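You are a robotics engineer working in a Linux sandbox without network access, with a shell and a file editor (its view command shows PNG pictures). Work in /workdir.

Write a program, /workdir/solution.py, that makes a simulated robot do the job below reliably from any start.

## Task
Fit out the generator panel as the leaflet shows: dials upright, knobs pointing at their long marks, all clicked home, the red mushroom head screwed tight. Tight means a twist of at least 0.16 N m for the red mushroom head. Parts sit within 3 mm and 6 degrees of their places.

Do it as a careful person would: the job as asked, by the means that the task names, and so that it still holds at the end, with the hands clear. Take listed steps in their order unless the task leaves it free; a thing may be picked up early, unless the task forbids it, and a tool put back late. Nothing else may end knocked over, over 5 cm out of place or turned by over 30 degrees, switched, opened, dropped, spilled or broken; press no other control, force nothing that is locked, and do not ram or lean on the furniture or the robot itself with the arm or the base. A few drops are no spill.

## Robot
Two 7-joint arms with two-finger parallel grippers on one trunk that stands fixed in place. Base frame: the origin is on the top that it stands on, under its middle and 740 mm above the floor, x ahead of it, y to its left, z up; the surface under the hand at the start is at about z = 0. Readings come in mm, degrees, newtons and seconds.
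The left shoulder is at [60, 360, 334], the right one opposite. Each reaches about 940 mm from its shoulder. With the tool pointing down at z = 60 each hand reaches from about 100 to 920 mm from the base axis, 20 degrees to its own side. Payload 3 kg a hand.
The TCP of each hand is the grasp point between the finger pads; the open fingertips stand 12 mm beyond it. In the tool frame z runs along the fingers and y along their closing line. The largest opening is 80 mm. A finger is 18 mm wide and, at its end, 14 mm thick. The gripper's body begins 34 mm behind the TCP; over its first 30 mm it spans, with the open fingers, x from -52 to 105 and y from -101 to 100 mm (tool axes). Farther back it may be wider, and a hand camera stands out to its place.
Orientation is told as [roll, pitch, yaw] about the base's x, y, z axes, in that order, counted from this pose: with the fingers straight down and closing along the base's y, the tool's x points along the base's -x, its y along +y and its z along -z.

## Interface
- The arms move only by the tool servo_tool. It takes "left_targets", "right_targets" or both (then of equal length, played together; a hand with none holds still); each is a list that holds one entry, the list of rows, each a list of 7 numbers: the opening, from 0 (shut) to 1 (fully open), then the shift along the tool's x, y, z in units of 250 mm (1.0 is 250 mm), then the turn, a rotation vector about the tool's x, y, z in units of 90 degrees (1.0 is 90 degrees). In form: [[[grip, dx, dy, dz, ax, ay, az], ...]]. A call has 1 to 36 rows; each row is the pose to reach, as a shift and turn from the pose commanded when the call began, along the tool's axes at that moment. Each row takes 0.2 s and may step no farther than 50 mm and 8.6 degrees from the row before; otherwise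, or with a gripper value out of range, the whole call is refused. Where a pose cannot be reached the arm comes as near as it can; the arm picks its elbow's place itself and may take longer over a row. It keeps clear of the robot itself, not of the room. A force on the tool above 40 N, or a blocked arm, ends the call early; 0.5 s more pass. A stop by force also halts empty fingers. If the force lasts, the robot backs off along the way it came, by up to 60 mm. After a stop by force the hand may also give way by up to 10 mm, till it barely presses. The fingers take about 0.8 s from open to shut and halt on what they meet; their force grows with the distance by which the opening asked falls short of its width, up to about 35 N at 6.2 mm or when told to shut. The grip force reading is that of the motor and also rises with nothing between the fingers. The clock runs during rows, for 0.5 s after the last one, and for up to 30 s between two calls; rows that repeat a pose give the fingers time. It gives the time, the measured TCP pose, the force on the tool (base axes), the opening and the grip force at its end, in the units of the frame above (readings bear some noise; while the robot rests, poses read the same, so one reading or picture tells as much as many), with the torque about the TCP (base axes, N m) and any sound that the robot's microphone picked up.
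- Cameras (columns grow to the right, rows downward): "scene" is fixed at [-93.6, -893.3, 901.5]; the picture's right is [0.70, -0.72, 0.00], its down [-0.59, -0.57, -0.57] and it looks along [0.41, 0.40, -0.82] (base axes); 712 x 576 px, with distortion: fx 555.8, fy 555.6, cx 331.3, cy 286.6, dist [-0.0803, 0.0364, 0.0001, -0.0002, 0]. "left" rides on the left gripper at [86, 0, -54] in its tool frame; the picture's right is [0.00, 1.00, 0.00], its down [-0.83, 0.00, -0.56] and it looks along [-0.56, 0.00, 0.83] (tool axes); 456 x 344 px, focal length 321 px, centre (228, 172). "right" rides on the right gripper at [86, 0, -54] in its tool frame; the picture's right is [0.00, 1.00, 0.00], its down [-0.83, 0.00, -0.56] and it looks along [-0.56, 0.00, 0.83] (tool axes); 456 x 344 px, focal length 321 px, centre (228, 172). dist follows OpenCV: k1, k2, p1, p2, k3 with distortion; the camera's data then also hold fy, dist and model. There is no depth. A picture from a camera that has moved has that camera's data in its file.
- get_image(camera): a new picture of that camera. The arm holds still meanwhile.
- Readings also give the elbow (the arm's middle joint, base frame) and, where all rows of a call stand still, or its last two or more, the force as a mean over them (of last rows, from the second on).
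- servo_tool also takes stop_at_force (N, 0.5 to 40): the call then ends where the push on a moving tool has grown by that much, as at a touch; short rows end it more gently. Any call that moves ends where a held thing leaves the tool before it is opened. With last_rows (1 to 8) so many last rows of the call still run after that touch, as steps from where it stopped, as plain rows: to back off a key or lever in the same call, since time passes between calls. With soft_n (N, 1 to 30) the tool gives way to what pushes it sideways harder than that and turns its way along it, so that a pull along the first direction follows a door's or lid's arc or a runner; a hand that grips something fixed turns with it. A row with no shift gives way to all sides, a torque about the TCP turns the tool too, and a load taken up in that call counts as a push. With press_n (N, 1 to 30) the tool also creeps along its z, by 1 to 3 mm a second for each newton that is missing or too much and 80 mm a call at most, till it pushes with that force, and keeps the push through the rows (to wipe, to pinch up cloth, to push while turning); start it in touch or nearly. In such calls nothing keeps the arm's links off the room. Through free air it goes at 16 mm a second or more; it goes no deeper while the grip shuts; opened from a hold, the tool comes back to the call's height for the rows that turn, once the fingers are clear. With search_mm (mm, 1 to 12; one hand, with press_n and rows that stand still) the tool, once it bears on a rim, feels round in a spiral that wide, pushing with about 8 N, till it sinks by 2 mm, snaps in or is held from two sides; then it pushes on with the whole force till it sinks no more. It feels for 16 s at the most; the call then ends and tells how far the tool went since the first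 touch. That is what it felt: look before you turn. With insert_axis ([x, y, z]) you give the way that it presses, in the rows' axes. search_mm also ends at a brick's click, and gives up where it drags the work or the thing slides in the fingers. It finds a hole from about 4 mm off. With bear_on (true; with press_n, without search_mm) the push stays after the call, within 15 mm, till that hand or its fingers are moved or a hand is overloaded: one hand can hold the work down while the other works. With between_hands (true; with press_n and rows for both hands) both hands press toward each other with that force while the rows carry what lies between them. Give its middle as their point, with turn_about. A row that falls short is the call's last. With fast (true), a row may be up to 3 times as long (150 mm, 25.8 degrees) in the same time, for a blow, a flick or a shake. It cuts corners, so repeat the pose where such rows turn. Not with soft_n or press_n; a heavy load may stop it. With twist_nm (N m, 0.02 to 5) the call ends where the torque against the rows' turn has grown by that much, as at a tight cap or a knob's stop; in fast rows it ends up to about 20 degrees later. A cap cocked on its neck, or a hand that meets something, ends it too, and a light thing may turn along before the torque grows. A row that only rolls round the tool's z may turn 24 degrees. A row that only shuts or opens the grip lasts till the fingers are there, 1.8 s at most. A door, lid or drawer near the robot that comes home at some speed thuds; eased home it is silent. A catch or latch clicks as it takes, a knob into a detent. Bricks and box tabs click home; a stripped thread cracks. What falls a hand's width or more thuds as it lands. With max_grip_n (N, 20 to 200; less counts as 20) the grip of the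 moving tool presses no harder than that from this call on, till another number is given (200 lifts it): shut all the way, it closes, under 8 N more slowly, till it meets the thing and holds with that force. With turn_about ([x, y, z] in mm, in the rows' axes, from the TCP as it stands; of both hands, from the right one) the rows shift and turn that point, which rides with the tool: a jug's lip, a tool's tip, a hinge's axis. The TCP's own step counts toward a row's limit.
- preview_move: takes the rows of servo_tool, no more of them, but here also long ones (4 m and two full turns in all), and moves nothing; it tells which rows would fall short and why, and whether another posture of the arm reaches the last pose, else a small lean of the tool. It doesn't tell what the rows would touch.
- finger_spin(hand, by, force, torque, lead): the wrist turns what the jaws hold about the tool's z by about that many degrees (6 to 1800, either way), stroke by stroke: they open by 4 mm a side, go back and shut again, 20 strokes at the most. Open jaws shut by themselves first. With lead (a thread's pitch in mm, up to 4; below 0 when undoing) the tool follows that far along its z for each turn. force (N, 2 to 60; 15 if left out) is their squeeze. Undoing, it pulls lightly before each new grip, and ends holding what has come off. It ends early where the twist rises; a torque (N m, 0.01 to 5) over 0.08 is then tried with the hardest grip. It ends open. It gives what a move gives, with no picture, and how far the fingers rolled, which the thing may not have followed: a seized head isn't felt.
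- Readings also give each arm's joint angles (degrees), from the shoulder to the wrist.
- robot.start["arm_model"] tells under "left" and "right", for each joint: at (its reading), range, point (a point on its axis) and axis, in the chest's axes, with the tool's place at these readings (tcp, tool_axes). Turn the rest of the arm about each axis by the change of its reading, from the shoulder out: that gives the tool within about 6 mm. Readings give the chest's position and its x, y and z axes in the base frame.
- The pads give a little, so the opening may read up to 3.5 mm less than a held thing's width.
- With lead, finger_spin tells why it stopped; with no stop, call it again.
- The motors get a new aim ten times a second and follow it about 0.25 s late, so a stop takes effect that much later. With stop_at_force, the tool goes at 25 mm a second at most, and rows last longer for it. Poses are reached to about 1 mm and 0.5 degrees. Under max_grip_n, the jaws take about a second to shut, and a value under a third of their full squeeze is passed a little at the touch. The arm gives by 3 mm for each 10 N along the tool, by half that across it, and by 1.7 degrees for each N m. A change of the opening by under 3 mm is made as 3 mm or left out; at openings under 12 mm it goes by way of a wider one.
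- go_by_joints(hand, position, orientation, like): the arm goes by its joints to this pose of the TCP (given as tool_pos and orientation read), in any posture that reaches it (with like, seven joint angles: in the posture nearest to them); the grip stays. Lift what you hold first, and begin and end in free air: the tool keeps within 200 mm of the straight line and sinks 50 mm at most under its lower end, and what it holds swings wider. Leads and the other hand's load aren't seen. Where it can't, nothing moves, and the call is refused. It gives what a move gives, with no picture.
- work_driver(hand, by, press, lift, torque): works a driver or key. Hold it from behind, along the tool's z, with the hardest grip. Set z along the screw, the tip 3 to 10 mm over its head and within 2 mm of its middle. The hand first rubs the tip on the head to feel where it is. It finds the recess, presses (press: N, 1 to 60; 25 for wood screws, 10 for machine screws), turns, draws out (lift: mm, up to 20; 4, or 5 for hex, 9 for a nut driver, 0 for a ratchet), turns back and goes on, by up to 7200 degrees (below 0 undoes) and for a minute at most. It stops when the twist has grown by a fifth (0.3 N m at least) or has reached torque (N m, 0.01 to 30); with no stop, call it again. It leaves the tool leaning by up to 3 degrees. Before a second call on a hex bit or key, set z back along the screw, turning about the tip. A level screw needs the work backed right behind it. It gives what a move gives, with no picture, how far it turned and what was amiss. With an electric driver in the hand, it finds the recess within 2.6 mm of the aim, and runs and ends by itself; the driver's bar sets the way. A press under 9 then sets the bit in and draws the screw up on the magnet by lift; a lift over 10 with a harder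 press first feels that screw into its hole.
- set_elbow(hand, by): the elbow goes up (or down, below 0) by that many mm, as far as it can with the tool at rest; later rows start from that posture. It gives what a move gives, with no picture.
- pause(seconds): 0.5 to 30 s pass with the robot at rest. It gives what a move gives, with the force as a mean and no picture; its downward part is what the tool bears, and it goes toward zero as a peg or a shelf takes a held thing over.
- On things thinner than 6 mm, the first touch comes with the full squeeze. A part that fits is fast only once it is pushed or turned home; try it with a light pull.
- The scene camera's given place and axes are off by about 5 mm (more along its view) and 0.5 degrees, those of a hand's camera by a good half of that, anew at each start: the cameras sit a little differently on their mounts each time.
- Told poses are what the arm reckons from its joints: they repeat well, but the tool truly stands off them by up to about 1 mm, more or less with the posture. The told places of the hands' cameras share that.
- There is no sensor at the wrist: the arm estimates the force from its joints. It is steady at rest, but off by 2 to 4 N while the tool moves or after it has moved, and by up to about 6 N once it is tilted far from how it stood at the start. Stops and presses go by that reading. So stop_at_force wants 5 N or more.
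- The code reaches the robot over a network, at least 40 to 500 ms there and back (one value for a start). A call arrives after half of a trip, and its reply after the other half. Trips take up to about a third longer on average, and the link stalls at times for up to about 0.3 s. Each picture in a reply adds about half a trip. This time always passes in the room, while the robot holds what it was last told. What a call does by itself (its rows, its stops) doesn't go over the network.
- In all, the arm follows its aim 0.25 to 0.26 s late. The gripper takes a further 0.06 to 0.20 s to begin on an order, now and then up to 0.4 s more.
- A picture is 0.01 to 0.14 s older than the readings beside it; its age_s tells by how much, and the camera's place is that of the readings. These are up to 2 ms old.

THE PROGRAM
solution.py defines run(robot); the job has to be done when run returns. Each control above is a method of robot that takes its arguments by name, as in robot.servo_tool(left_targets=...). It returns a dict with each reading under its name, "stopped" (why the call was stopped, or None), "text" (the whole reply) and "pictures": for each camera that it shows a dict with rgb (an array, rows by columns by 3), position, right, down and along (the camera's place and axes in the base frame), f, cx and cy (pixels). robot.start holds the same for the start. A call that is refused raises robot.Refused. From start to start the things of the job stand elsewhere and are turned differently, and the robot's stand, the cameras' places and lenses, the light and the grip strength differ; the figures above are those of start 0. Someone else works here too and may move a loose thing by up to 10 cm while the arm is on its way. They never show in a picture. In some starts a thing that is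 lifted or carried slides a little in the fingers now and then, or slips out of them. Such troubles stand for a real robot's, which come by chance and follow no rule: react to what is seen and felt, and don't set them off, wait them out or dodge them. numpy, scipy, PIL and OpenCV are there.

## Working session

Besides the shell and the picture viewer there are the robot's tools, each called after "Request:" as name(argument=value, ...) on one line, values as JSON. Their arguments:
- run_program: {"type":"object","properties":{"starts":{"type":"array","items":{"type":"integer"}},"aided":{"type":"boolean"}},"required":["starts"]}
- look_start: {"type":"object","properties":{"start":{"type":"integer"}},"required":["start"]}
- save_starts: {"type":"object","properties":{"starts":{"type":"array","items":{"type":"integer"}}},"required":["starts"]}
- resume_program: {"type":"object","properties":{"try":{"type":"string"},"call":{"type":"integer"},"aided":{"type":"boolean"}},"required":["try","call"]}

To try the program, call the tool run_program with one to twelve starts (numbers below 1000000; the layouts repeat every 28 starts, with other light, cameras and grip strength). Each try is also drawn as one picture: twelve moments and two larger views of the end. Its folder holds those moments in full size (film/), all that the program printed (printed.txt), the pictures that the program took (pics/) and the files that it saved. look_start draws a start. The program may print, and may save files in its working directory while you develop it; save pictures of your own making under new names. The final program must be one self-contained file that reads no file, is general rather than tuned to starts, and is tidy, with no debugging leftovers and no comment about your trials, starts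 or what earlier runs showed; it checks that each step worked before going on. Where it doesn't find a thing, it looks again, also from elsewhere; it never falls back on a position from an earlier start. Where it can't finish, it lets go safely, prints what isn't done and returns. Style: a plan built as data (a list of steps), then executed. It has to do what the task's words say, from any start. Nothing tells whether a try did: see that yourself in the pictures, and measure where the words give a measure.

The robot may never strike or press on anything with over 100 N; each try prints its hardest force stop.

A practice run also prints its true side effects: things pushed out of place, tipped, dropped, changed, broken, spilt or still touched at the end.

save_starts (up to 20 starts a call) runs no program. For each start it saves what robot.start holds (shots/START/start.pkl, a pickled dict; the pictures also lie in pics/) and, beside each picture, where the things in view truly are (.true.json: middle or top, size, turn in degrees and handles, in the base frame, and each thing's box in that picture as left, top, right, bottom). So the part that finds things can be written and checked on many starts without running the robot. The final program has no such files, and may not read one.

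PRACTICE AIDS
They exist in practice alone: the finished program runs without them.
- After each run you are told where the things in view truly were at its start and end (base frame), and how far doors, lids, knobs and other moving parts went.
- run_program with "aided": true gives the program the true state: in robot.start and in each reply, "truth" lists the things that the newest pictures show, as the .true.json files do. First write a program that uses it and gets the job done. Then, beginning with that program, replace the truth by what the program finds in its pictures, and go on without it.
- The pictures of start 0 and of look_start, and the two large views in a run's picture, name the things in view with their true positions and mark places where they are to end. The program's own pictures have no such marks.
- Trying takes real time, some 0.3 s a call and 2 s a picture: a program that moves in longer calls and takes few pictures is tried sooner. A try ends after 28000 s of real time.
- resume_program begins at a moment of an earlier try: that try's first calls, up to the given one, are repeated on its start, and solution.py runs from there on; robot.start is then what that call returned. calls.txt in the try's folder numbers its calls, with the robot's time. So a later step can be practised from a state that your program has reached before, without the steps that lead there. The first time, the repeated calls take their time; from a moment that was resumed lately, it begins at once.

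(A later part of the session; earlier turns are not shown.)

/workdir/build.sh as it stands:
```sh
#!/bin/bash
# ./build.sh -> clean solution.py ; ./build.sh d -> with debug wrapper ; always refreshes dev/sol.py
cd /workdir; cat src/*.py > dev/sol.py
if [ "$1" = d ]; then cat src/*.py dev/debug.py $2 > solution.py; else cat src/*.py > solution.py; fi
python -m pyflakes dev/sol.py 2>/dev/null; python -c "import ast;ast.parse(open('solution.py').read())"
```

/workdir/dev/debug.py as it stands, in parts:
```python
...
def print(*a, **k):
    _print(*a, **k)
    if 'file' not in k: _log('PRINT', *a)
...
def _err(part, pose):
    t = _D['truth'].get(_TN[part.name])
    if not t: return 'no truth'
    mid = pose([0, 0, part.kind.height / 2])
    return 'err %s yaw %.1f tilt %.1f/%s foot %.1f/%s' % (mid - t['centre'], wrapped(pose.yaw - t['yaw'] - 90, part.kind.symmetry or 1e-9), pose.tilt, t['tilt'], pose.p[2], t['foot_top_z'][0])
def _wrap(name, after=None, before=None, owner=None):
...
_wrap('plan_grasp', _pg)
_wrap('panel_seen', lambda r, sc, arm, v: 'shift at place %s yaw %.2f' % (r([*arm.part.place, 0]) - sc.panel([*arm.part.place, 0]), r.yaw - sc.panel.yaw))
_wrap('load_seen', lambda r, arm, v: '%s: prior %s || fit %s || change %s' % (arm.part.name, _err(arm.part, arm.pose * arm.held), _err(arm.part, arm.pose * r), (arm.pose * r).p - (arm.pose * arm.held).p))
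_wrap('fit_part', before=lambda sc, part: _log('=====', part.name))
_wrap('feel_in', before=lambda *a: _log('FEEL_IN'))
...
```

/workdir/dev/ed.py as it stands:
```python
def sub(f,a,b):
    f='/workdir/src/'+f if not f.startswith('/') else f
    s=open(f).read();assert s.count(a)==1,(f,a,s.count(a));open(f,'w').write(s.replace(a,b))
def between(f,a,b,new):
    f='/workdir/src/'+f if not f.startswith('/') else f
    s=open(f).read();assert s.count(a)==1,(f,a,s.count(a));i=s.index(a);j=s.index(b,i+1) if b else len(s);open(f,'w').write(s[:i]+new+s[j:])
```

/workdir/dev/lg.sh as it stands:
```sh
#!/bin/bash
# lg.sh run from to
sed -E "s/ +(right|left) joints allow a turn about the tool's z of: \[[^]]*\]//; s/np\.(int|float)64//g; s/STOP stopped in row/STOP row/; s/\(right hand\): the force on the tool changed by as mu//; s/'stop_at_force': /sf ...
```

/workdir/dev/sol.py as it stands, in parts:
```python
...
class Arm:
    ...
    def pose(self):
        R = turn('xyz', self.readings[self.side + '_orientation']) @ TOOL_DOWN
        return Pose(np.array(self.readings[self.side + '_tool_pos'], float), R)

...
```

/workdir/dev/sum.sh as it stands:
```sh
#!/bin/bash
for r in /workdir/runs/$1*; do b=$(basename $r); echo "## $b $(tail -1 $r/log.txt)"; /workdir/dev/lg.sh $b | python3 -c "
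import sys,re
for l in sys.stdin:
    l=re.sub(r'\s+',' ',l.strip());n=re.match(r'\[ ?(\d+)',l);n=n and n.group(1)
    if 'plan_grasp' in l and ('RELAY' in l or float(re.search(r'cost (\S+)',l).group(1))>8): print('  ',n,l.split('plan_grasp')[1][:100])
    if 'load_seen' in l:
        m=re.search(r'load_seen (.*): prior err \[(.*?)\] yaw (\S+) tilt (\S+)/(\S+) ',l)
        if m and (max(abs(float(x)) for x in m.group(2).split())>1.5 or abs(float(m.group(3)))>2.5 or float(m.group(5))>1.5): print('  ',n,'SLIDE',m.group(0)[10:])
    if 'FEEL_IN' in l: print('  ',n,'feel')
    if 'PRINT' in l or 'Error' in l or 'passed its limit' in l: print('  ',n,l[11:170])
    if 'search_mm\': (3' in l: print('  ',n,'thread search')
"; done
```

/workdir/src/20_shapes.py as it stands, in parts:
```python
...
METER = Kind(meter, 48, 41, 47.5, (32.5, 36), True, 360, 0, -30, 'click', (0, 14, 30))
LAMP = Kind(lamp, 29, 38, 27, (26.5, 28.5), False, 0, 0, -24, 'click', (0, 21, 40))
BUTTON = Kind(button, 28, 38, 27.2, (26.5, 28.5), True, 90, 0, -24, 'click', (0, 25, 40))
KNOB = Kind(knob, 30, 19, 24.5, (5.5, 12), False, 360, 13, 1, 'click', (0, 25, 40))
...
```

```bash
cd /workdir/dev; cat > /tmp/edit.py <<'E'
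import sys;sys.path.insert(0,'/workdir/dev')
from ed import *
sub('20_shapes.py',"27, (26.5, 28.5)","27, (26.5, 30.5)")
sub('20_shapes.py',"27.2, (26.5, 28.5)","27.2, (26.5, 30.5)")
between('/workdir/dev/debug.py',"_wrap('panel_seen'","_wrap('fit_part'","""_wrap('panel_seen', lambda r, sc, arm, v: 'HELD %s %s; panel shift %s' % (arm.part.name, _err(arm.part, arm.pose * arm.held), r([*arm.part.place, 0]) - sc.panel([*arm.part.place, 0])))
_wrap('load_seen', lambda r, arm, v: _err(arm.part, arm.pose * r))
""")
sub('/workdir/dev/sum.sh',"if 'load_seen' in l:","if 'HELD' in l:")
sub('/workdir/dev/sum.sh',r"load_seen (.*): prior err",r"HELD (.*) err")
sub('/workdir/dev/sum.sh',"m.group(0)[10:]","m.group(0)[5:]")
sub('/workdir/dev/sum.sh',"    if 'search_mm\\': (3' in l: print('  ',n,'thread search')\n","")
sub('/workdir/dev/sum.sh','"; done','" | uniq -f1 | head -${2:-14}; done')
E
python /tmp/edit.py; cat > near.py <<'E'

_fit = fit_part
def fit_part(scene, part):
    if part.pose is None or np.linalg.norm(part.pose.p - scene.arms[0].chain.base) < 185: _fit(scene, part)
E
cd ..; ./build.sh d dev/near.py; cd dev; time python p3.py 0 4 16 17 20 21 22 25 26 27 | sed 's/    /\n    /g'
```

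```text
0 12s
    black knob (298,-246) 7.1 right y67 l40 r0 z20 direct
    blue knob (183,-294) 18.9 left y-168 l-20 r14 z23 
4 16s
    black button (178,-452) 17.9 right y-67 l50 r14 z41
     black knob (200,-208) 11.3 left y176 l5 r0 z18 
16 18s
    black button (209,-423) 13.4 left y-168 l-10 r0 z40
     black knob (197,-111) 12.9 left y180 l5 r0 z18 
17 18s
    black meter (152,-249) 13.3 right y86 l55 r0 z47
     yellow lamp (195,-542) 7.5 right y-14 l25 r-0 z41 direct
    blue knob (243,-230) 11.1 left y140 l0 r0 z18 
20 16s
    black button (137,-495) 12.8 right y-110 l55 r0 z41
     blue knob (105,-195) 14.2 right y26 l50 r0 z20 
21 17s
    black meter (137,-192) 11.5 right y98 l45 r0 z47
     black knob (191,-297) 18.2 left y-168 l-15 r14 z22
     blue knob (284,-264) 12.1 left y106 l15 r0 z19 
22 14s
    black meter (132,-200) 11.2 right y62 l40 r0 z47
     black knob (287,-223) 10.5 right y40 l40 r0 z20 direct
    blue knob (183,-294) 21.5 left y-166 l-20 r8 z20 
25 10s
    blue knob (115,-215) 10.3 right y52 l40 r0 z20 direct
26 15s
    yellow lamp (168,-446) 19.0 right y-58 l55 r14 z41
     black knob (193,-256) 13.9 left y-179 l5 r8 z18 
27 11s
    black knob (182,-275) 13.4 left y179 l-15 r0 z19 
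real	2m31.126s
user	2m25.064s
sys	0m6.271s
```

Request:
run_program(starts=[0,4,16,17,20,21,22,26,27], aided=true)

```text
start 0: the program ran to its end; ended at 101 s after 44 calls; force stops 0; side effects: none; picture: runs/023_start0/film.png
truly, at the start (base frame, mm): yellow stop collar middle [492.0, -219.0, 5.0], turned -105.0 degrees; grey panel meter middle [439.0, -137.0, 21.0], turned -98.0 degrees; white panel meter middle [291.0, -152.0, 21.0], turned -71.0 degrees; white pilot lamp middle [349.0, -707.0, 19.0], turned -86.0 degrees; yellow pilot lamp middle [241.0, -669.0, 19.0], turned -97.0 degrees; green pilot lamp middle [171.0, -692.0, 19.0], turned -118.0 degrees; blue pilot lamp middle [419.0, -644.0, 19.0], turned -97.0 degrees; red pilot lamp middle [297.0, -696.0, 19.0], turned -79.0 degrees; square green pushbutton middle [362.0, -642.0, 19.0], turned -62.0 degrees; square red pushbutton middle [410.0, -721.0, 19.0], turned -80.0 degrees; square black pushbutton middle [167.0, -641.0, 19.0], turned -92.0 degrees; black pointer knob middle [298.0, -246.0, 10.0], turned -76.0 degrees; blue pointer knob middle [183.0, -294.0, 10.0], turned -86.0 degrees; red mushroom head middle [363.0, -208.0, 13.0], turned -97.0 degrees; leaflet middle [556.0, -543.0, 133.0], turned -89.0 degrees; teal caddy middle [333.0, 25.0, 14.0], turned -90.0 degrees
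truly, at the end (base frame, mm): yellow stop collar middle [492.0, -219.0, 5.0], turned -105.0 degrees; grey panel meter middle [439.0, -137.0, 21.0], turned -98.0 degrees; white panel meter middle [291.0, -152.0, 21.0], turned -71.0 degrees; white pilot lamp middle [349.0, -707.0, 19.0], turned -86.0 degrees; yellow pilot lamp middle [241.0, -669.0, 19.0], turned -97.0 degrees; green pilot lamp middle [171.0, -692.0, 19.0], turned -118.0 degrees; blue pilot lamp middle [419.0, -644.0, 19.0], turned -97.0 degrees; red pilot lamp middle [297.0, -696.0, 19.0], turned -79.0 degrees; square green pushbutton middle [362.0, -642.0, 19.0], turned -62.0 degrees; square red pushbutton middle [410.0, -721.0, 19.0], turned -80.0 degrees; square black pushbutton middle [167.0, -641.0, 19.0], turned -92.0 degrees; black pointer knob middle [298.0, -246.0, 10.0], turned -76.0 degrees; blue pointer knob middle [196.0, -370.0, 10.0], turned -74.0 degrees; red mushroom head middle [363.0, -208.0, 13.0], turned -97.0 degrees
blue knob: the blue knob is gone from its place
Not done: fit the blue knob: no hand can get at the blue knob

start 4: the program ran to its end; ended at 120 s after 59 calls; force stops 0; side effects: none; picture: runs/023_start4/film.png
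truly, at the start (base frame, mm): yellow stop collar middle [441.0, -115.0, 5.0], turned -103.0 degrees; grey panel meter middle [427.0, -40.0, 21.0], turned -100.0 degrees; white panel meter middle [331.0, -62.0, 21.0], turned -108.0 degrees; white pilot lamp middle [357.0, -607.0, 19.0], turned -75.0 degrees; yellow pilot lamp middle [280.0, -532.0, 19.0], turned -87.0 degrees; green pilot lamp middle [179.0, -621.0, 19.0], turned -69.0 degrees; blue pilot lamp middle [462.0, -563.0, 19.0], turned -120.0 degrees; red pilot lamp middle [274.0, -580.0, 19.0], turned -81.0 degrees; square green pushbutton middle [349.0, -554.0, 19.0], turned -78.0 degrees; square red pushbutton middle [462.0, -627.0, 19.0], turned -104.0 degrees; square black pushbutton middle [178.0, -452.0, 19.0], turned -82.0 degrees; black pointer knob middle [200.0, -208.0, 10.0], turned -117.0 degrees; blue pointer knob middle [308.0, -135.0, 10.0], turned -56.0 degrees; red mushroom head middle [367.0, -138.0, 13.0], turned -96.0 degrees; leaflet middle [613.0, -376.0, 133.0], turned -86.0 degrees; teal caddy middle [333.0, 125.0, 14.0], turned -90.0 degrees
truly, at the end (base frame, mm): yellow stop collar middle [441.0, -115.0, 5.0], turned -103.0 degrees; grey panel meter middle [427.0, -40.0, 21.0], turned -100.0 degrees; white panel meter middle [331.0, -62.0, 21.0], turned -108.0 degrees; white pilot lamp middle [357.0, -607.0, 19.0], turned -75.0 degrees; yellow pilot lamp middle [280.0, -532.0, 19.0], turned -87.0 degrees; green pilot lamp middle [179.0, -621.0, 19.0], turned -69.0 degrees; blue pilot lamp middle [462.0, -563.0, 19.0], turned -120.0 degrees; red pilot lamp middle [274.0, -580.0, 19.0], turned -81.0 degrees; square green pushbutton middle [349.0, -554.0, 19.0], turned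 -78.0 degrees; square red pushbutton middle [462.0, -627.0, 19.0], turned -104.0 degrees; square black pushbutton middle [268.0, -350.0, 45.0], turned 0.0 degrees; black pointer knob middle [200.0, -208.0, 10.0], turned -117.0 degrees; blue pointer knob middle [308.0, -135.0, 10.0], turned -56.0 degrees; red mushroom head middle [367.0, -138.0, 13.0], turned -96.0 degrees

start 16: the program ran to its end; ended at 112 s after 51 calls; force stops 0; side effects: none; picture: runs/023_start16/film.png
truly, at the start (base frame, mm): yellow stop collar middle [433.0, -49.0, 5.0], turned -90.0 degrees; black panel meter middle [141.0, 41.0, 21.0], turned -102.0 degrees; grey panel meter middle [414.0, 48.0, 21.0], turned -121.0 degrees; white panel meter middle [293.0, 24.0, 21.0], turned -97.0 degrees; white pilot lamp middle [417.0, -535.0, 19.0], turned -64.0 degrees; yellow pilot lamp middle [218.0, -478.0, 19.0], turned -83.0 degrees; green pilot lamp middle [245.0, -557.0, 19.0], turned -85.0 degrees; blue pilot lamp middle [435.0, -448.0, 19.0], turned -77.0 degrees; red pilot lamp middle [297.0, -503.0, 19.0], turned -100.0 degrees; square green pushbutton middle [365.0, -451.0, 19.0], turned -114.0 degrees; square red pushbutton middle [506.0, -515.0, 19.0], turned -93.0 degrees; square black pushbutton middle [209.0, -423.0, 19.0], turned -63.0 degrees; black pointer knob middle [197.0, -111.0, 10.0], turned -105.0 degrees; blue pointer knob middle [190.0, -58.0, 10.0], turned -111.0 degrees; red mushroom head middle [364.0, -26.0, 13.0], turned -109.0 degrees; leaflet middle [598.0, -174.0, 133.0], turned -87.0 degrees
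truly, at the end (base frame, mm): yellow stop collar middle [433.0, -49.0, 5.0], turned -90.0 degrees; grey panel meter middle [414.0, 48.0, 21.0], turned -121.0 degrees; white panel meter middle [293.0, 24.0, 21.0], turned -97.0 degrees; white pilot lamp middle [417.0, -535.0, 19.0], turned -64.0 degrees; yellow pilot lamp middle [218.0, -478.0, 19.0], turned -83.0 degrees; green pilot lamp middle [245.0, -557.0, 19.0], turned -85.0 degrees; blue pilot lamp middle [435.0, -448.0, 19.0], turned -77.0 degrees; red pilot lamp middle [297.0, -503.0, 19.0], turned -100.0 degrees; square green pushbutton middle [365.0, -451.0, 19.0], turned -114.0 degrees; square red pushbutton middle [506.0, -515.0, 19.0], turned -93.0 degrees; square black pushbutton middle [209.0, -423.0, 19.0], turned -63.0 degrees; black pointer knob middle [197.0, -111.0, 10.0], turned -105.0 degrees; blue pointer knob middle [190.0, -58.0, 10.0], turned -111.0 degrees; red mushroom head middle [364.0, -26.0, 13.0], turned -109.0 degrees
black button: go_by_joints was refused: it found no way there; nothing moved
black button: go_by_joints was refused: it found no way there; nothing moved
black button: go_by_joints was refused: it found no way there; nothing moved
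black button: go_by_joints was refused: it found no way there; nothing moved
black button: go_by_joints was refused: it found no way there; nothing moved
black button: go_by_joints was refused: it found no way there; nothing moved
black button: go_by_joints was refused: it found no way there; nothing moved
black button: go_by_joints was refused: it found no way there; nothing moved
black button: go_by_joints was refused: it found no way there; nothing moved
black button: go_by_joints was refused: it found no way there; nothing moved
black button: go_by_joints was refused: it found no way there; nothing moved
black button: go_by_joints was refused: it found no way there; nothing moved
black button: go_by_joints was refused: it found no way there; nothing moved
black button: go_by_joints was refused: it found no way there; nothing moved
Not done: fit the black button: go_by_joints was refused: it found no way there; nothing moved

start 17: the program ran to its end; ended at 130 s after 62 calls; force stops 0; side effects: none; picture: runs/023_start17/film.png
truly, at the start (base frame, mm): yellow stop collar middle [441.0, -234.0, 5.0], turned -85.0 degrees; black panel meter middle [152.0, -249.0, 21.0], turned -94.0 degrees; grey panel meter middle [510.0, -209.0, 21.0], turned -81.0 degrees; white panel meter middle [310.0, -138.0, 21.0], turned -127.0 degrees; white pilot lamp middle [420.0, -725.0, 19.0], turned -93.0 degrees; yellow pilot lamp middle [195.0, -542.0, 19.0], turned -66.0 degrees; green pilot lamp middle [245.0, -740.0, 19.0], turned -70.0 degrees; blue pilot lamp middle [354.0, -722.0, 19.0], turned -91.0 degrees; red pilot lamp middle [228.0, -660.0, 19.0], turned -61.0 degrees; square green pushbutton middle [361.0, -662.0, 19.0], turned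 -86.0 degrees; square red pushbutton middle [477.0, -726.0, 19.0], turned -89.0 degrees; square black pushbutton middle [171.0, -616.0, 19.0], turned -117.0 degrees; black pointer knob middle [304.0, -220.0, 10.0], turned -90.0 degrees; blue pointer knob middle [243.0, -230.0, 10.0], turned -108.0 degrees; red mushroom head middle [374.0, -223.0, 13.0], turned -75.0 degrees; teal caddy middle [333.0, 25.0, 14.0], turned -90.0 degrees
truly, at the end (base frame, mm): yellow stop collar middle [441.0, -234.0, 5.0], turned -85.0 degrees; black panel meter middle [390.0, -342.0, 41.0], turned -90.0 degrees; grey panel meter middle [510.0, -209.0, 21.0], turned -81.0 degrees; white panel meter middle [310.0, -138.0, 21.0], turned -127.0 degrees; white pilot lamp middle [420.0, -725.0, 19.0], turned -93.0 degrees; yellow pilot lamp middle [195.0, -542.0, 19.0], turned -66.0 degrees; green pilot lamp middle [245.0, -740.0, 19.0], turned -70.0 degrees; blue pilot lamp middle [354.0, -722.0, 19.0], turned -91.0 degrees; red pilot lamp middle [228.0, -660.0, 19.0], turned -61.0 degrees; square green pushbutton middle [361.0, -662.0, 19.0], turned -86.0 degrees; square red pushbutton middle [477.0, -726.0, 19.0], turned -89.0 degrees; square black pushbutton middle [171.0, -616.0, 19.0], turned -117.0 degrees; black pointer knob middle [304.0, -220.0, 10.0], turned -90.0 degrees; blue pointer knob middle [243.0, -230.0, 10.0], turned -108.0 degrees; red mushroom head middle [374.0, -223.0, 13.0], turned -75.0 degrees

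start 20: the program ran to its end; ended at 232 s after 119 calls; force stops 0; side effects: none; picture: runs/023_start20/film.png
truly, at the start (base frame, mm): yellow stop collar middle [481.0, -112.0, 5.0], turned -110.0 degrees; grey panel meter middle [406.0, -60.0, 21.0], turned -90.0 degrees; white panel meter middle [330.0, -48.0, 21.0], turned -100.0 degrees; white pilot lamp middle [471.0, -539.0, 19.0], turned -113.0 degrees; yellow pilot lamp middle [257.0, -526.0, 19.0], turned -94.0 degrees; green pilot lamp middle [154.0, -545.0, 19.0], turned -97.0 degrees; blue pilot lamp middle [420.0, -547.0, 19.0], turned -87.0 degrees; red pilot lamp middle [208.0, -596.0, 19.0], turned -61.0 degrees; square green pushbutton middle [368.0, -571.0, 19.0], turned -70.0 degrees; square red pushbutton middle [431.0, -643.0, 19.0], turned -78.0 degrees; square black pushbutton middle [137.0, -495.0, 19.0], turned -110.0 degrees; black pointer knob middle [314.0, -143.0, 10.0], turned -82.0 degrees; red mushroom head middle [378.0, -130.0, 13.0], turned -93.0 degrees; leaflet middle [604.0, -406.0, 133.0], turned -89.0 degrees; teal caddy middle [333.0, 125.0, 14.0], turned -90.0 degrees
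truly, at the end (base frame, mm): yellow stop collar middle [481.0, -112.0, 5.0], turned -110.0 degrees; grey panel meter middle [406.0, -60.0, 21.0], turned -90.0 degrees; white panel meter middle [330.0, -48.0, 21.0], turned -100.0 degrees; white pilot lamp middle [471.0, -539.0, 19.0], turned -113.0 degrees; yellow pilot lamp middle [257.0, -526.0, 19.0], turned -94.0 degrees; green pilot lamp middle [154.0, -545.0, 19.0], turned -97.0 degrees; blue pilot lamp middle [420.0, -547.0, 19.0], turned -87.0 degrees; red pilot lamp middle [208.0, -596.0, 19.0], turned -61.0 degrees; square green pushbutton middle [368.0, -571.0, 19.0], turned -70.0 degrees; square red pushbutton middle [431.0, -643.0, 19.0], turned -78.0 degrees; square black pushbutton middle [268.0, -350.0, 45.0], turned 0.0 degrees; black pointer knob middle [314.0, -143.0, 10.0], turned -82.0 degrees; blue pointer knob middle [268.0, -466.0, 60.0], turned -88.0 degrees; red mushroom head middle [378.0, -130.0, 13.0], turned -93.0 degrees

start 21: the program ran to its end; ended at 137 s after 68 calls; force stops 0; side effects: none; picture: runs/023_start21/film.png
truly, at the start (base frame, mm): yellow stop collar middle [448.0, -256.0, 5.0], turned -93.0 degrees; black panel meter middle [137.0, -192.0, 21.0], turned -82.0 degrees; grey panel meter middle [452.0, -166.0, 21.0], turned -59.0 degrees; white panel meter middle [279.0, -168.0, 21.0], turned -73.0 degrees; white pilot lamp middle [384.0, -719.0, 19.0], turned -90.0 degrees; yellow pilot lamp middle [204.0, -667.0, 19.0], turned -107.0 degrees; green pilot lamp middle [215.0, -742.0, 19.0], turned -89.0 degrees; blue pilot lamp middle [422.0, -623.0, 19.0], turned -82.0 degrees; red pilot lamp middle [305.0, -658.0, 19.0],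 turned -112.0 degrees; square green pushbutton middle [372.0, -659.0, 19.0], turned -81.0 degrees; square red pushbutton middle [429.0, -716.0, 19.0], turned -90.0 degrees; black pointer knob middle [191.0, -297.0, 10.0], turned -70.0 degrees; blue pointer knob middle [284.0, -264.0, 10.0], turned -96.0 degrees; red mushroom head middle [352.0, -199.0, 13.0], turned -99.0 degrees; leaflet middle [614.0, -490.0, 133.0], turned -94.0 degrees; teal caddy middle [333.0, 25.0, 14.0], turned -90.0 degrees
truly, at the end (base frame, mm): yellow stop collar middle [448.0, -256.0, 5.0], turned -93.0 degrees; black panel meter middle [137.0, -192.0, 21.0], turned -82.0 degrees; grey panel meter middle [452.0, -166.0, 21.0], turned -59.0 degrees; white panel meter middle [279.0, -168.0, 21.0], turned -73.0 degrees; white pilot lamp middle [384.0, -719.0, 19.0], turned -90.0 degrees; yellow pilot lamp middle [204.0, -667.0, 19.0], turned -107.0 degrees; green pilot lamp middle [215.0, -742.0, 19.0], turned -89.0 degrees; blue pilot lamp middle [422.0, -623.0, 19.0], turned -82.0 degrees; red pilot lamp middle [305.0, -658.0, 19.0], turned -112.0 degrees; square green pushbutton middle [372.0, -659.0, 19.0], turned -81.0 degrees; square red pushbutton middle [429.0, -716.0, 19.0], turned -90.0 degrees; black pointer knob middle [268.0, -508.0, 60.0], turned -88.0 degrees; blue pointer knob middle [284.0, -264.0, 10.0], turned -96.0 degrees; red mushroom head middle [352.0, -199.0, 13.0], turned -99.0 degrees

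start 22: the program ran to its end; ended at 210 s after 103 calls; force stops 0; side effects: none; picture: runs/023_start22/film.png
truly, at the start (base frame, mm): yellow stop collar middle [487.0, -239.0, 5.0], turned -84.0 degrees; black panel meter middle [132.0, -200.0, 21.0], turned -118.0 degrees; grey panel meter middle [413.0, -168.0, 21.0], turned -102.0 degrees; white panel meter middle [342.0, -153.0, 21.0], turned -95.0 degrees; white pilot lamp middle [358.0, -755.0, 19.0], turned -77.0 degrees; yellow pilot lamp middle [313.0, -660.0, 19.0], turned -81.0 degrees; green pilot lamp middle [172.0, -724.0, 19.0], turned -57.0 degrees; blue pilot lamp middle [432.0, -660.0, 19.0], turned -82.0 degrees; red pilot lamp middle [247.0, -695.0, 19.0], turned -90.0 degrees; square green pushbutton middle [373.0, -660.0, 19.0], turned -92.0 degrees; square red pushbutton middle [411.0, -721.0, 19.0], turned -60.0 degrees; square black pushbutton middle [200.0, -639.0, 19.0], turned -109.0 degrees; black pointer knob middle [287.0, -223.0, 10.0], turned -103.0 degrees; blue pointer knob middle [183.0, -294.0, 10.0], turned -114.0 degrees; red mushroom head middle [364.0, -238.0, 13.0], turned -90.0 degrees; leaflet middle [594.0, -506.0, 133.0], turned -97.0 degrees
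truly, at the end (base frame, mm): yellow stop collar middle [487.0, -239.0, 5.0], turned -84.0 degrees; black panel meter middle [390.0, -342.0, 41.0], turned -90.0 degrees; grey panel meter middle [413.0, -168.0, 21.0], turned -102.0 degrees; white panel meter middle [342.0, -153.0, 21.0], turned -95.0 degrees; white pilot lamp middle [358.0, -755.0, 19.0], turned -77.0 degrees; yellow pilot lamp middle [313.0, -660.0, 19.0], turned -81.0 degrees; green pilot lamp middle [172.0, -724.0, 19.0], turned -57.0 degrees; blue pilot lamp middle [432.0, -660.0, 19.0], turned -82.0 degrees; red pilot lamp middle [247.0, -695.0, 19.0], turned -90.0 degrees; square green pushbutton middle [373.0, -660.0, 19.0], turned -92.0 degrees; square red pushbutton middle [411.0, -721.0, 19.0], turned -60.0 degrees; square black pushbutton middle [200.0, -639.0, 19.0], turned -109.0 degrees; black pointer knob middle [287.0, -223.0, 10.0], turned -103.0 degrees; blue pointer knob middle [268.0, -566.0, 60.0], turned -90.0 degrees; red mushroom head middle [364.0, -238.0, 13.0], turned -90.0 degrees
black meter: go_by_joints was refused: it found no way there; nothing moved

start 26: the program ran to its end; ended at 212 s after 106 calls; force stops 0; side effects: none; picture: runs/023_start26/film.png
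truly, at the start (base frame, mm): yellow stop collar middle [481.0, -140.0, 5.0], turned -89.0 degrees; black panel meter middle [128.0, -67.0, 21.0], turned -92.0 degrees; grey panel meter middle [492.0, -40.0, 21.0], turned -66.0 degrees; white panel meter middle [343.0, -66.0, 21.0], turned -72.0 degrees; white pilot lamp middle [354.0, -647.0, 19.0], turned -83.0 degrees; yellow pilot lamp middle [168.0, -446.0, 19.0], turned -125.0 degrees; green pilot lamp middle [145.0, -622.0, 19.0], turned -117.0 degrees; blue pilot lamp middle [434.0, -544.0, 19.0], turned -118.0 degrees; red pilot lamp middle [233.0, -628.0, 19.0], turned -117.0 degrees; square green pushbutton middle [356.0, -565.0, 19.0], turned -94.0 degrees; square red pushbutton middle [423.0, -639.0, 19.0], turned -102.0 degrees; square black pushbutton middle [225.0, -557.0, 19.0], turned -109.0 degrees; black pointer knob middle [193.0, -256.0, 10.0], turned -89.0 degrees; blue pointer knob middle [252.0, -83.0, 10.0], turned -107.0 degrees; red mushroom head middle [364.0, -136.0, 13.0], turned -84.0 degrees; leaflet middle [601.0, -413.0, 133.0], turned -83.0 degrees
truly, at the end (base frame, mm): yellow stop collar middle [481.0, -140.0, 5.0], turned -89.0 degrees; black panel meter middle [128.0, -67.0, 21.0], turned -92.0 degrees; grey panel meter middle [492.0, -40.0, 21.0], turned -66.0 degrees; white panel meter middle [343.0, -66.0, 21.0], turned -72.0 degrees; white pilot lamp middle [354.0, -647.0, 19.0], turned -83.0 degrees; yellow pilot lamp middle [325.0, -292.0, 45.0], turned -43.0 degrees; green pilot lamp middle [145.0, -622.0, 19.0], turned -117.0 degrees; blue pilot lamp middle [434.0, -544.0, 19.0], turned -118.0 degrees; red pilot lamp middle [233.0, -628.0, 19.0], turned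 -117.0 degrees; square green pushbutton middle [356.0, -565.0, 19.0], turned -94.0 degrees; square red pushbutton middle [423.0, -639.0, 19.0], turned -102.0 degrees; square black pushbutton middle [225.0, -557.0, 19.0], turned -109.0 degrees; black pointer knob middle [268.0, -408.0, 60.0], turned -90.0 degrees; blue pointer knob middle [252.0, -83.0, 10.0], turned -107.0 degrees; red mushroom head middle [364.0, -136.0, 13.0], turned -84.0 degrees
yellow lamp: things have shifted round the yellow lamp

start 27: the program ran to its end; ended at 139 s after 68 calls; force stops 0; side effects: none; picture: runs/023_start27/film.png
truly, at the start (base frame, mm): yellow stop collar middle [445.0, -255.0, 5.0], turned -88.0 degrees; black panel meter middle [233.0, -163.0, 21.0], turned -122.0 degrees; grey panel meter middle [442.0, -150.0, 21.0], turned -87.0 degrees; white panel meter middle [332.0, -162.0, 21.0], turned -77.0 degrees; white pilot lamp middle [357.0, -742.0, 19.0], turned -79.0 degrees; yellow pilot lamp middle [269.0, -647.0, 19.0], turned -74.0 degrees; green pilot lamp middle [179.0, -675.0, 19.0], turned -123.0 degrees; blue pilot lamp middle [418.0, -676.0, 19.0], turned -57.0 degrees; red pilot lamp middle [263.0, -714.0, 19.0], turned -107.0 degrees; square green pushbutton middle [354.0, -662.0, 19.0], turned -116.0 degrees; square red pushbutton middle [419.0, -749.0, 19.0], turned -74.0 degrees; square black pushbutton middle [190.0, -591.0, 19.0], turned -90.0 degrees; black pointer knob middle [182.0, -275.0, 10.0], turned -98.0 degrees; blue pointer knob middle [278.0, -252.0, 10.0], turned -73.0 degrees; red mushroom head middle [357.0, -228.0, 13.0], turned -86.0 degrees; leaflet middle [567.0, -521.0, 133.0], turned -91.0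 degrees
truly, at the end (base frame, mm): yellow stop collar middle [445.0, -255.0, 5.0], turned -88.0 degrees; black panel meter middle [233.0, -163.0, 21.0], turned -122.0 degrees; grey panel meter middle [442.0, -150.0, 21.0], turned -87.0 degrees; white panel meter middle [332.0, -162.0, 21.0], turned -77.0 degrees; white pilot lamp middle [357.0, -742.0, 19.0], turned -79.0 degrees; yellow pilot lamp middle [269.0, -647.0, 19.0], turned -74.0 degrees; green pilot lamp middle [179.0, -675.0, 19.0], turned -123.0 degrees; blue pilot lamp middle [418.0, -676.0, 19.0], turned -57.0 degrees; red pilot lamp middle [263.0, -714.0, 19.0], turned -107.0 degrees; square green pushbutton middle [354.0, -662.0, 19.0], turned -116.0 degrees; square red pushbutton middle [419.0, -749.0, 19.0], turned -74.0 degrees; square black pushbutton middle [190.0, -591.0, 19.0], turned -90.0 degrees; black pointer knob middle [268.0, -508.0, 60.0], turned -91.0 degrees; blue pointer knob middle [278.0, -252.0, 10.0], turned -73.0 degrees; red mushroom head middle [357.0, -228.0, 13.0], turned -86.0 degrees
```

```bash
cd /workdir
dev/lg.sh 023_start16 0 999 170 | awk '/===== black button/{f=1} f' | grep -v PRINT | head -42; dev/lg.sh 023_start22 0 999 170 | grep -B6 -A8 REFUSED | grep -v "PIC"
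```

```text
[ 26   80s] ===== black button
[ 26   83s] plan_grasp black button cost 16.3 left [ 209.  -423.5   41.2] y26.7 l25.0 r0.0 RELAY (2.7s)
[ 27   91s]    r go_by [ 299.9 -461.7  760.4] y-23.0 l0.1 r0.2 w80.0 F [1.9 0.4 0.3]   
[ 28   95s]    l go_by [ 342.4 -130.6  230.6] y-1.3 l24.7 r-0.1 w80.0 F [-2.1 -0.3 -1.3]   
[ 29   96s]    l PIC p013
[ 30   98s]    l go_by [ 350.2 -165.7  227.5] y-61.0 l34.1 r-0.2 w80.0 F [-0.9  2.4  0.3]   
[ 31   99s]    l PIC p014
[ 32  102s]    l go_by [ 324.4 -140.9  231.3] y-121.3 l25.1 r0.1 w80.0 F [0.5 0.4 0.4]   
[ 33  102s]    l PIC p015
[ 34  104s]    l go_by [ 325.7 -121.2  164.2] y-61.1 l8.0 r-0.2 w80.0 F [-0.7  0.3  0.6]   
[ 35  106s]    l PIC p016
[ 35  106s] calibrate [ 328.9 -250.4   50. ] yaw -0.49 mount [-1.75, 2.29, 0.2, 0.37, 0.41, -0.23] err 0.17 (0.3s)
[ 36  107s]    l go_by_joints REFUSED go_by_joints was refused: it found no way there; nothing moved
[ 36  109s] plan_grasp black button cost 40.0 left [ 209.  -423.5   41.4] y26.7 l30.0 r0.0 RELAY (2.6s)
[ 37  111s]    l go_by_joints REFUSED go_by_joints was refused: it found no way there; nothing moved
[ 37  114s] plan_grasp black button cost 64.4 left [ 209.  -423.5   41.2] y26.7 l25.0 r0.0 RELAY (2.7s)
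[ 38  116s]    l go_by_joints REFUSED go_by_joints was refused: it found no way there; nothing moved
[ 38  120s] plan_grasp black button cost 88.1 left [ 209.  -423.5   41.4] y26.7 l30.0 r0.0 RELAY (4.6s)
[ 39  123s]    l go_by_joints REFUSED go_by_joints was refused: it found no way there; nothing moved
[ 39  125s] plan_grasp black button cost 112.6 left [ 209.  -423.5   41.2] y26.7 l25.0 r0.0 RELAY (2.7s)
[ 40  127s]    l go_by_joints REFUSED go_by_joints was refused: it found no way there; nothing moved
[ 40  130s] plan_grasp black button cost 136.3 left [ 209.  -423.5   41.4] y26.7 l30.0 r0.0 RELAY (2.8s)
[ 41  132s]    l go_by_joints REFUSED go_by_joints was refused: it found no way there; nothing moved
[ 41  135s] plan_grasp black button cost 160.7 left [ 209.  -423.5   41.2] y26.7 l25.0 r0.0 RELAY (2.8s)
[ 42  137s]    l go_by_joints REFUSED go_by_joints was refused: it found no way there; nothing moved
[ 42  140s] plan_grasp black button cost 184.4 left [ 209.  -423.5   41.4] y26.7 l30.0 r0.0 RELAY (2.8s)
[ 43  142s]    l go_by_joints REFUSED go_by_joints was refused: it found no way there; nothing moved
[ 43  145s] plan_grasp black button cost 208.9 left [ 209.  -423.5   41.2] y26.7 l25.0 r0.0 RELAY (2.7s)
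[ 44  147s]    l go_by_joints REFUSED go_by_joints was refused: it found no way there; nothing moved
[ 44  150s] plan_grasp black button cost 232.5 left [ 209.  -423.5   41.4] y26.7 l30.0 r0.0 RELAY (2.8s)
[ 45  152s]    l go_by_joints REFUSED go_by_joints was refused: it found no way there; nothing moved
[ 45  155s] plan_grasp black button cost 257.0 left [ 209.  -423.5   41.2] y26.7 l25.0 r0.0 RELAY (2.8s)
[ 46  157s]    l go_by_joints REFUSED go_by_joints was refused: it found no way there; nothing moved
[ 46  160s] plan_grasp black button cost 280.7 left [ 209.  -423.5   44.4] y26.7 l30.0 r0.0 RELAY (2.8s)
[ 47  162s]    l go_by_joints REFUSED go_by_joints was refused: it found no way there; nothing moved
[ 47  165s] plan_grasp black button cost 305.1 left [ 209.  -423.5   41.2] y26.7 l25.0 r0.0 RELAY (3.0s)
[ 48  168s]    l go_by_joints REFUSED go_by_joints was refused: it found no way there; nothing moved
[ 48  170s] plan_grasp black button cost 328.7 left [ 209.  -423.5   44.4] y26.7 l30.0 r0.0 RELAY (2.8s)
[ 49  173s]    l go_by_joints REFUSED go_by_joints was refused: it found no way there; nothing moved
[ 50  176s]    l go_by [379.2 560.4 560.2] y29.9 l-0.1 r0.1 w80.0 F [ 0.4  0.3 -1.1]   
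[ 51  179s]    r go_by [ 300.8 -262.3  760. ] y22.2 l-0.0 r0.1 w80.0 F [0.2 0.2 1.2]   
[ 51  179s] END
     red button (array([ 410. , -722.1,    0. ]), 30)
     black button (array([ 200.6, -638.7,    0. ]), 74)
     black knob (array([ 287.1, -223.7,    0. ]), -13)
     blue knob (array([ 182.2, -293.9,    0. ]), -22) (51.4s)
[ 26   86s] ===== black meter
[ 26   93s] plan_grasp black meter cost 11.6 right [ 131.9 -200.    47.3] y61.1 l45.0 r0.0 RELAY (6.3s)
[ 27   99s]    r go_by_joints REFUSED go_by_joints was refused: it found no way there; nothing moved
[ 27   99s] PRINT black meter: go_by_joints was refused: it found no way there; nothing moved
[ 27  103s] plan_grasp black meter cost 13.9 left [ 131.9 -200.    45.9] y-118.9 l10.0 r-8.0 RELAY (3.7s)
[ 28  110s]    r go_by [ 166.4 -123.2  760.2] y65.7 l-0.1 r0.0 w80.0 F [-1.2 -0.4  1.6]   
[ 29  115s]    l go_by [ 342.8 -332.2  231. ] y-8.6 l25.0 r0.1 w80.0 F [-2.1 -1.   1.4]   
[ 31  120s]    l go_by [ 323.1 -308.5  229.9] y-68.6 l14.1 r0.1 w80.0 F [-0.7  0.   1. ]   
[ 33  123s]    l go_by_joints REFUSED go_by_joints was refused: it found no way there; nothing moved
[ 34  126s]    l go_by [ 319.6 -334.5  231.1] y-158.6 l25.2 r-0.1 w80.0 F [ 1.   1.2 -2. ]   
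[ 36  131s]    l go_by [ 327.1 -319.7  164.1] y-68.3 l7.8 r0.0 w80.0 F [-0.9  0.6  0.4]   
[ 37  133s] calibrate [ 329. -450.   50.] yaw -0.50 mount [2.84, 0.66, 4.61, -0.12, 0.32, -0.74] err 0.12 (0.3s)
[ 38  136s]    l go_by [ 131.8 -199.9  159.7] y-118.8 l9.9 r-8.1 w80.0 F [ 0.2 -0.3  0.1]   
[ 39  137s]    l servo [ 131.7 -200.   101.1] y-118.9 l9.9 r-8.1 w58.0 F [-0.7  1.3  0.7]   
```

```bash
cd /workdir; for s in 4 26; do dev/lg.sh 023_start$s 0 999 150 | awk '/=====/{f=1} f' | grep -v PIC | head -22; echo; done; dev/lg.sh 023_start0 0 999 170 | awk '/=====/{f=1} f' | grep -v PIC | head -22
```

```text
[ 26   97s] ===== black button
[ 26  101s] plan_grasp black button cost 19.6 right [ 179.3 -452.3   40.8] y-81.5 l55.0 r14.0 RELAY (4.4s)
[ 27  110s]    r go_by [ 213.8 -479.   159.6] y-81.7 l55.3 r13.9 w79.9 F [-1.  -1.6  0.4]   
[ 28  112s]    r servo [ 178.7 -452.4   95.7] y-81.2 l54.8 r14.1 w40.0 F [ 0.1 -2.   1.9]   
[ 30  114s] review black button err [ 1.  -0.9  0. ] yaw -0.3 tilt 0.0/0 foot 0.0/0.0 (0.4s)
[ 31  118s]    r servo [ 179.4 -453.5   41.2] y-82.1 l54.8 r14.1 w40.0 F [-1.  -1.6  1.1] {sf(8)}  
[ 32  120s]    r servo [ 179.3 -453.5   41.1] y-82.7 l54.8 r14.1 w27.9 F [-0.7 -1.3  1.2]   
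[ 33  124s]    r servo [ 214.3 -479.6  160.4] y-82.5 l54.8 r14.1 w27.9 F [-1.1 -1.3  0. ]   
[ 34  131s]    r go_by [140.1  12.7 159.8] y67.4 l55.0 r0.2 w27.9 F [ 1.3 -0.5  1.4]   
[ 35  134s]    r servo [140.9  12.5  96.3] y67.4 l55.0 r0.2 w27.9 F [0.7 0.1 1.6]   
[ 37  139s]    r servo [140.6  12.7  53. ] y67.6 l54.9 r-0.2 w27.9 F [2.1 0.2 1.5] {sf(10)}  
[ 38  143s]    r servo [140.6  12.7  41.8] y67.6 l54.9 r-0.2 w27.9 F [1.9 0.3 3.2] {sf(6)} STOP row 10  
[ 39  145s]    r servo [140.6  12.7  41.7] y67.6 l54.9 r-0.2 w35.8 F [1.9 0.1 2.4]   
[ 40  147s]    r servo [140.5  12.9 160.4] y67.6 l54.8 r-0.2 w35.8 F [0.7 0.7 0.9]   
[ 40  148s] plan_grasp black button cost 2.0 right [140.   12.   41.5] y67.5 l40.0 r0.0 direct (0.2s)
[ 41  150s]    l go_by [380.  559.6 559.4] y29.8 l-0.2 r0.1 w79.9 F [ 0.6 -0.1  0. ]   
[ 42  152s]    r go_by [139.6  11.7 160.2] y67.5 l40.2 r-0.2 w35.8 F [0.2 0.9 0.8]   
[ 43  153s]    r servo [139.9  12.3  96.1] y67.5 l39.9 r0.3 w35.8 F [0.7 0.5 1.9]   
[ 45  155s] review black meter; black button err [ 0.1 -0.1  0. ] yaw -0.1 tilt 0.0/0 foot 0.0/0.0 (0.2s)
[ 46  158s]    r servo [144.6  11.1  41.5] y66.0 l39.9 r-0.2 w35.8 F [0.3 0.1 2.6] {sf(8)}  
[ 47  161s]    r servo [144.6  11.1  41.5] y66.1 l39.9 r-0.2 w27.2 F [0.4 0.  2.9]   
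[ 48  164s]    r servo [144.3  10.7 160.1] y66.1 l39.9 r-0.2 w27.2 F [0.6 0.6 0.1]   

[ 26   83s] ===== yellow lamp
[ 26   91s] plan_grasp yellow lamp cost 19.0 right [ 168.5 -446.4   40.8] y-60.0 l55.0 r14.0 RELAY (8.2s)
[ 27   99s]    r go_by [ 206.6 -476.4  160.2] y-60.0 l54.9 r14.3 w80.1 F [ 0.8 -0.4  1.3]   
[ 28  101s]    r servo [ 167.6 -446.3   95.8] y-60.0 l55.3 r13.9 w40.0 F [ 1.2 -0.1  0.5]   
[ 30  103s] review yellow lamp err [ 0.7 -0.4 -0. ] yaw 0.0 tilt 0.0/0 foot 0.0/0.0; black knob (0.2s)
[ 31  107s]    r servo [ 168.6 -447.3   41.1] y-60.0 l55.2 r13.8 w40.0 F [1.2 1.5 2.1] {sf(8)}  
[ 32  109s]    r servo [ 168.6 -447.    40.6] y-59.9 l54.8 r13.6 w28.3 F [0.6 0.7 0.2]   
[ 33  113s]    r servo [ 205.7 -478.2  160.6] y-59.9 l54.9 r13.8 w28.3 F [0.4 0.7 0.6]   
[ 34  120s]    r go_by [135.6  32.3 160.3] y74.9 l54.8 r0.1 w28.3 F [ 1.   0.7 -2.5]   
[ 35  122s]    r servo [136.9  32.1  95.9] y74.8 l55.1 r0.1 w28.3 F [ 1.4  0.9 -1.1]   
[ 37  127s]    r servo [135.6  32.1  52.5] y75.3 l55.1 r0.1 w28.3 F [ 0.3  1.  -2.3] {sf(10)}  
[ 38  130s]    r servo [136.7  32.5  42. ] y74.9 l55.1 r-0.5 w28.3 F [-0.3  0.4 -0.7] {sf(6)} STOP row 10  
[ 39  133s]    r servo [136.7  32.5  42. ] y74.9 l55.1 r-0.5 w36.4 F [-0.2  0.4 -1.4]   
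[ 40  135s]    r servo [136.4  31.9 160.5] y74.9 l55.0 r-0.5 w36.4 F [ 1.9  1.4 -1.5]   
[ 40  136s] plan_grasp yellow lamp cost 0.6 right [136.   32.   41.2] y67.5 l25.0 r0.0 direct (0.8s)
[ 41  138s]    r go_by [136.1  31.8 160.2] y67.4 l25.0 r0.0 w36.4 F [ 0.4  0.  -0.7]   
[ 42  140s]    r servo [135.5  32.   95.7] y67.4 l25.2 r0.0 w36.4 F [0.1 0.9 0. ]   
[ 44  142s] review black meter; yellow lamp err [0.8 0.1 0. ] yaw -0.0 tilt 0.0/0 foot 0.0/0.0 (0.6s)
[ 44  142s] PRINT yellow lamp: things have shifted round the yellow lamp
[ 44  143s] plan_grasp yellow lamp cost 0.6 right [144.8  30.1  41.2] y67.5 l25.0 r-0.0 direct (0.9s)
[ 45  145s]    r servo [135.1  31.4 160.9] y67.4 l25.0 r0.0 w36.4 F [ 1.6 -0.2 -0.8]   
[ 46  147s]    r go_by [144.1  29.6 160.5] y67.5 l25.1 r0.0 w36.4 F [ 0.1  0.2 -0.7]   

[ 26   96s] ===== blue knob
[ 26  100s] plan_grasp blue knob cost 20.1 left [ 183.6 -293.8   19.9] y-169.5 l-20.0 r8.0 RELAY (3.7s)
[ 27  110s]    r go_by [ 289.  -237.4  759.6] y28.3 l0.1 r-0.2 w79.9 F [0.1 0.2 0.2]   
[ 28  115s]    l go_by [ 342.4 -332.2  231.6] y-8.7 l25.0 r0.0 w79.9 F [1.5 0.3 0.8]   
[ 30  118s]    l go_by [ 322.4 -308.7  229.7] y-68.8 l14.1 r0.1 w79.9 F [0.1 1.  0.1]   
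[ 32  122s]    l go_by [ 323.  -339.6  231.4] y-128.8 l25.0 r0.0 w79.9 F [-0.9  1.8  0.8]   
[ 34  126s]    l go_by [ 327.4 -319.8  163.9] y-68.5 l8.0 r0.0 w79.9 F [ 0.9 -1.1  0.3]   
[ 35  128s] calibrate [ 329.6 -450.3   50. ] yaw -0.12 mount [-1.34, -1.59, 3.24, -0.22, 0.1, -0.51] err 0.13 (0.3s)
[ 36  132s]    l go_by [ 183.6 -293.9  160.6] y-169.3 l-19.9 r8.0 w79.9 F [ 0.6 -1.9  1.1]   
[ 37  134s]    l servo [ 183.3 -294.2   74.3] y-169.9 l-19.9 r7.9 w35.1 F [ 1.3 -0.5  1.2]   
[ 39  137s] review  (0.6s)
[ 39  137s] PRINT blue knob: the blue knob is gone from its place
[ 40  139s]    l servo [ 183.7 -293.6  160.4] y-169.9 l-19.9 r7.9 w35.1 F [ 2.2 -0.7  1. ]   
[ 41  143s]    l go_by [379.9 560.3 560. ] y30.0 l0.0 r-0.2 w35.1 F [ 1.3 -0.5  1. ]   
[ 42  148s]    r go_by [ 219.1 -275.4  237.3] y28.1 l33.9 r0.2 w79.9 F [0.3 0.3 0. ]   
[ 43  149s] review black meter; black knob; blue knob err [-0.2 -0.4 -0.5] yaw 0.4 tilt 0.0/0 foot 0.0/0.0 (0.9s)
[ 43  153s] PRINT Not done: fit the blue knob: no hand can get at the blue knob
[ 44  158s]    r go_by [ 307.1 -442.3  760.3] y-18.4 l0.0 r0.0 w79.9 F [ 0.1  1.3 -1. ]   
[ 44  158s] END
```

```bash
cd /workdir; grep -H "gone from\|shifted round\|missed" runs/0{19,21,22,23}_*/printed.txt | sed 's/runs\///; s/\/printed.txt//' | uniq -c; for s in 21 22 26 27; do dev/lg.sh 023_start$s 0 999 120 | grep -A14 "plan_grasp.*knob.*left" | grep -v PIC | tail -1 >/dev/null; done; dev/lg.sh 023_start21 0 999 130 | awk '/=====/{f=1} f' | grep -v PIC | sed -n '8,32p'
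```

```text
      1 021_start5:black meter: the black meter is gone from its place
      1 022_start0:red button: things have shifted round the red button
      1 022_start0:blue knob: things have shifted round the blue knob
      1 022_start11:black knob: things have shifted round the black knob
      1 022_start15:black knob: things have shifted round the black knob
      1 022_start16:black meter: the fingers missed the black meter
      1 022_start7:black knob: things have shifted round the black knob
      1 022_start8:yellow collar: things have shifted round the yellow collar
      1 023_start0:blue knob: the blue knob is gone from its place
      1 023_start26:yellow lamp: things have shifted round the yellow lamp
[ 35  118s] calibrate [ 329.5 -450.2   50. ] yaw -0.29 mount [0.25, -2.34, -9.04, 0.09, 0.19, -0.37] err 0.18 (0.3s)
[ 36  122s]    l go_by [ 191.9 -295.8  160.7] y-167.5 l-15.1 r8.1 w79.9 F [ 0.1 -0.1 -0.3]   
[ 37  124s]    l servo [ 192.1 -295.2   77.2] y-168.0 l-15.1 r8.0 w35.5 F [-1.1 -0.7  0.2]   
[ 39  126s] review black knob err [ 0.2 -0.8 -0.5] yaw 0.4 tilt 0.0/0 foot 0.0/0.0 (0.6s)
[ 40  129s]    l servo [ 190.5 -297.8   22.3] y-167.5 l-15.1 r8.0 w35.5 F [-0.1  0.   0.1] {sf(8)}  
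[ 41  131s]    l servo [ 190.7 -297.9   23. ] y-167.0 l-15.0 r7.9 w24.4 F [ 0.3 -0.2  1.7]   
[ 42  135s]    l servo [ 189.9 -298.5  158.3] y-167.0 l-15.0 r7.9 w24.4 F [-1.  -0.7 -1.3]   
[ 43  139s]    l go_by [ 357.6 -126.5  160.2] y-120.0 l-15.2 r0.0 w24.4 F [-1.1 -1.2 -1.5]   
[ 44  143s]    l servo [ 358.4 -126.6   78.8] y-120.0 l-14.8 r0.2 w24.4 F [-0.5 -1.1 -0.7]   
[ 46  147s]    l servo [ 357.7 -125.9   34.5] y-120.1 l-15.2 r-0.2 w24.4 F [-0.8 -1.8  0.3] {sf(10)}  
[ 47  151s]    l servo [ 357.2 -126.4   22.9] y-120.0 l-15.2 r-0.1 w24.1 F [-0.9 -0.5 -1.3] {sf(6)} STOP row 10 (left hand): the f
[ 48  152s]    l servo [ 357.  -126.5   22.8] y-120.0 l-14.8 r0.2 w34.0 F [-0.8 -0.6 -0.8]   
[ 49  154s]    l servo [ 357.6 -125.9  160.3] y-120.0 l-14.8 r0.2 w34.0 F [ 0.1 -2.1 -1.2]   
[ 49  155s] plan_grasp black knob cost 1.7 right [ 358.  -126.    20.2] y22.5 l25.0 r0.0 direct (1.0s)
[ 50  159s]    l go_by [379.5 560.3 560.8] y30.2 l-0.1 r0.0 w34.0 F [-0.3 -0.4 -1.1]   
[ 51  162s]    r go_by [ 359.6 -125.5  160.1] y22.5 l24.7 r0.1 w79.9 F [ 0.9 -2.   0.6]   
[ 52  164s]    r servo [ 356.8 -127.2   75.1] y22.5 l25.2 r0.1 w33.7 F [ 1.1 -1.   1.7]   
[ 54  165s] review white meter; red mushroom head; black knob err [ 0.3  0.4 -0.5] yaw -1.3 tilt 0.0/0 foot 0.0/0.0 (0.5s)
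[ 55  169s]    r servo [ 358.  -124.6   20.1] y25.6 l24.9 r-0.3 w33.7 F [ 1.9 -2.1  1.8] {sf(8)}  
[ 56  171s]    r servo [ 358.1 -124.5   20.1] y25.6 l24.9 r-0.3 w24.4 F [ 1.9 -1.9  2.1]   
[ 57  174s]    r servo [ 357.7 -124.4  160.5] y25.7 l25.2 r-0.2 w24.4 F [ 0.2 -1.9 -0.8]   
[ 58  179s]    r go_by [ 269.5 -508.6  160.5] y-45.2 l25.0 r0.2 w24.4 F [ 3.1 -0.5  0.5]   
[ 59  181s]    r servo [ 268.8 -506.8  125.6] y-45.1 l24.9 r-0.1 w24.4 F [ 0.5 -1.1  1.5]   
[ 61  184s]    r servo [ 267.7 -506.5   95.5] y-45.6 l24.9 r-0.1 w24.4 F [ 1.8 -0.4  2. ] {sf(10)}  
[ 62  185s] panel_seen HELD black knob err [ 0.8 -0.7 -0.1] yaw -1.6 tilt 0.1/0 foot 75.4/75.0; panel shift [ 0.  -0.6 -0.1] (0.0s
```

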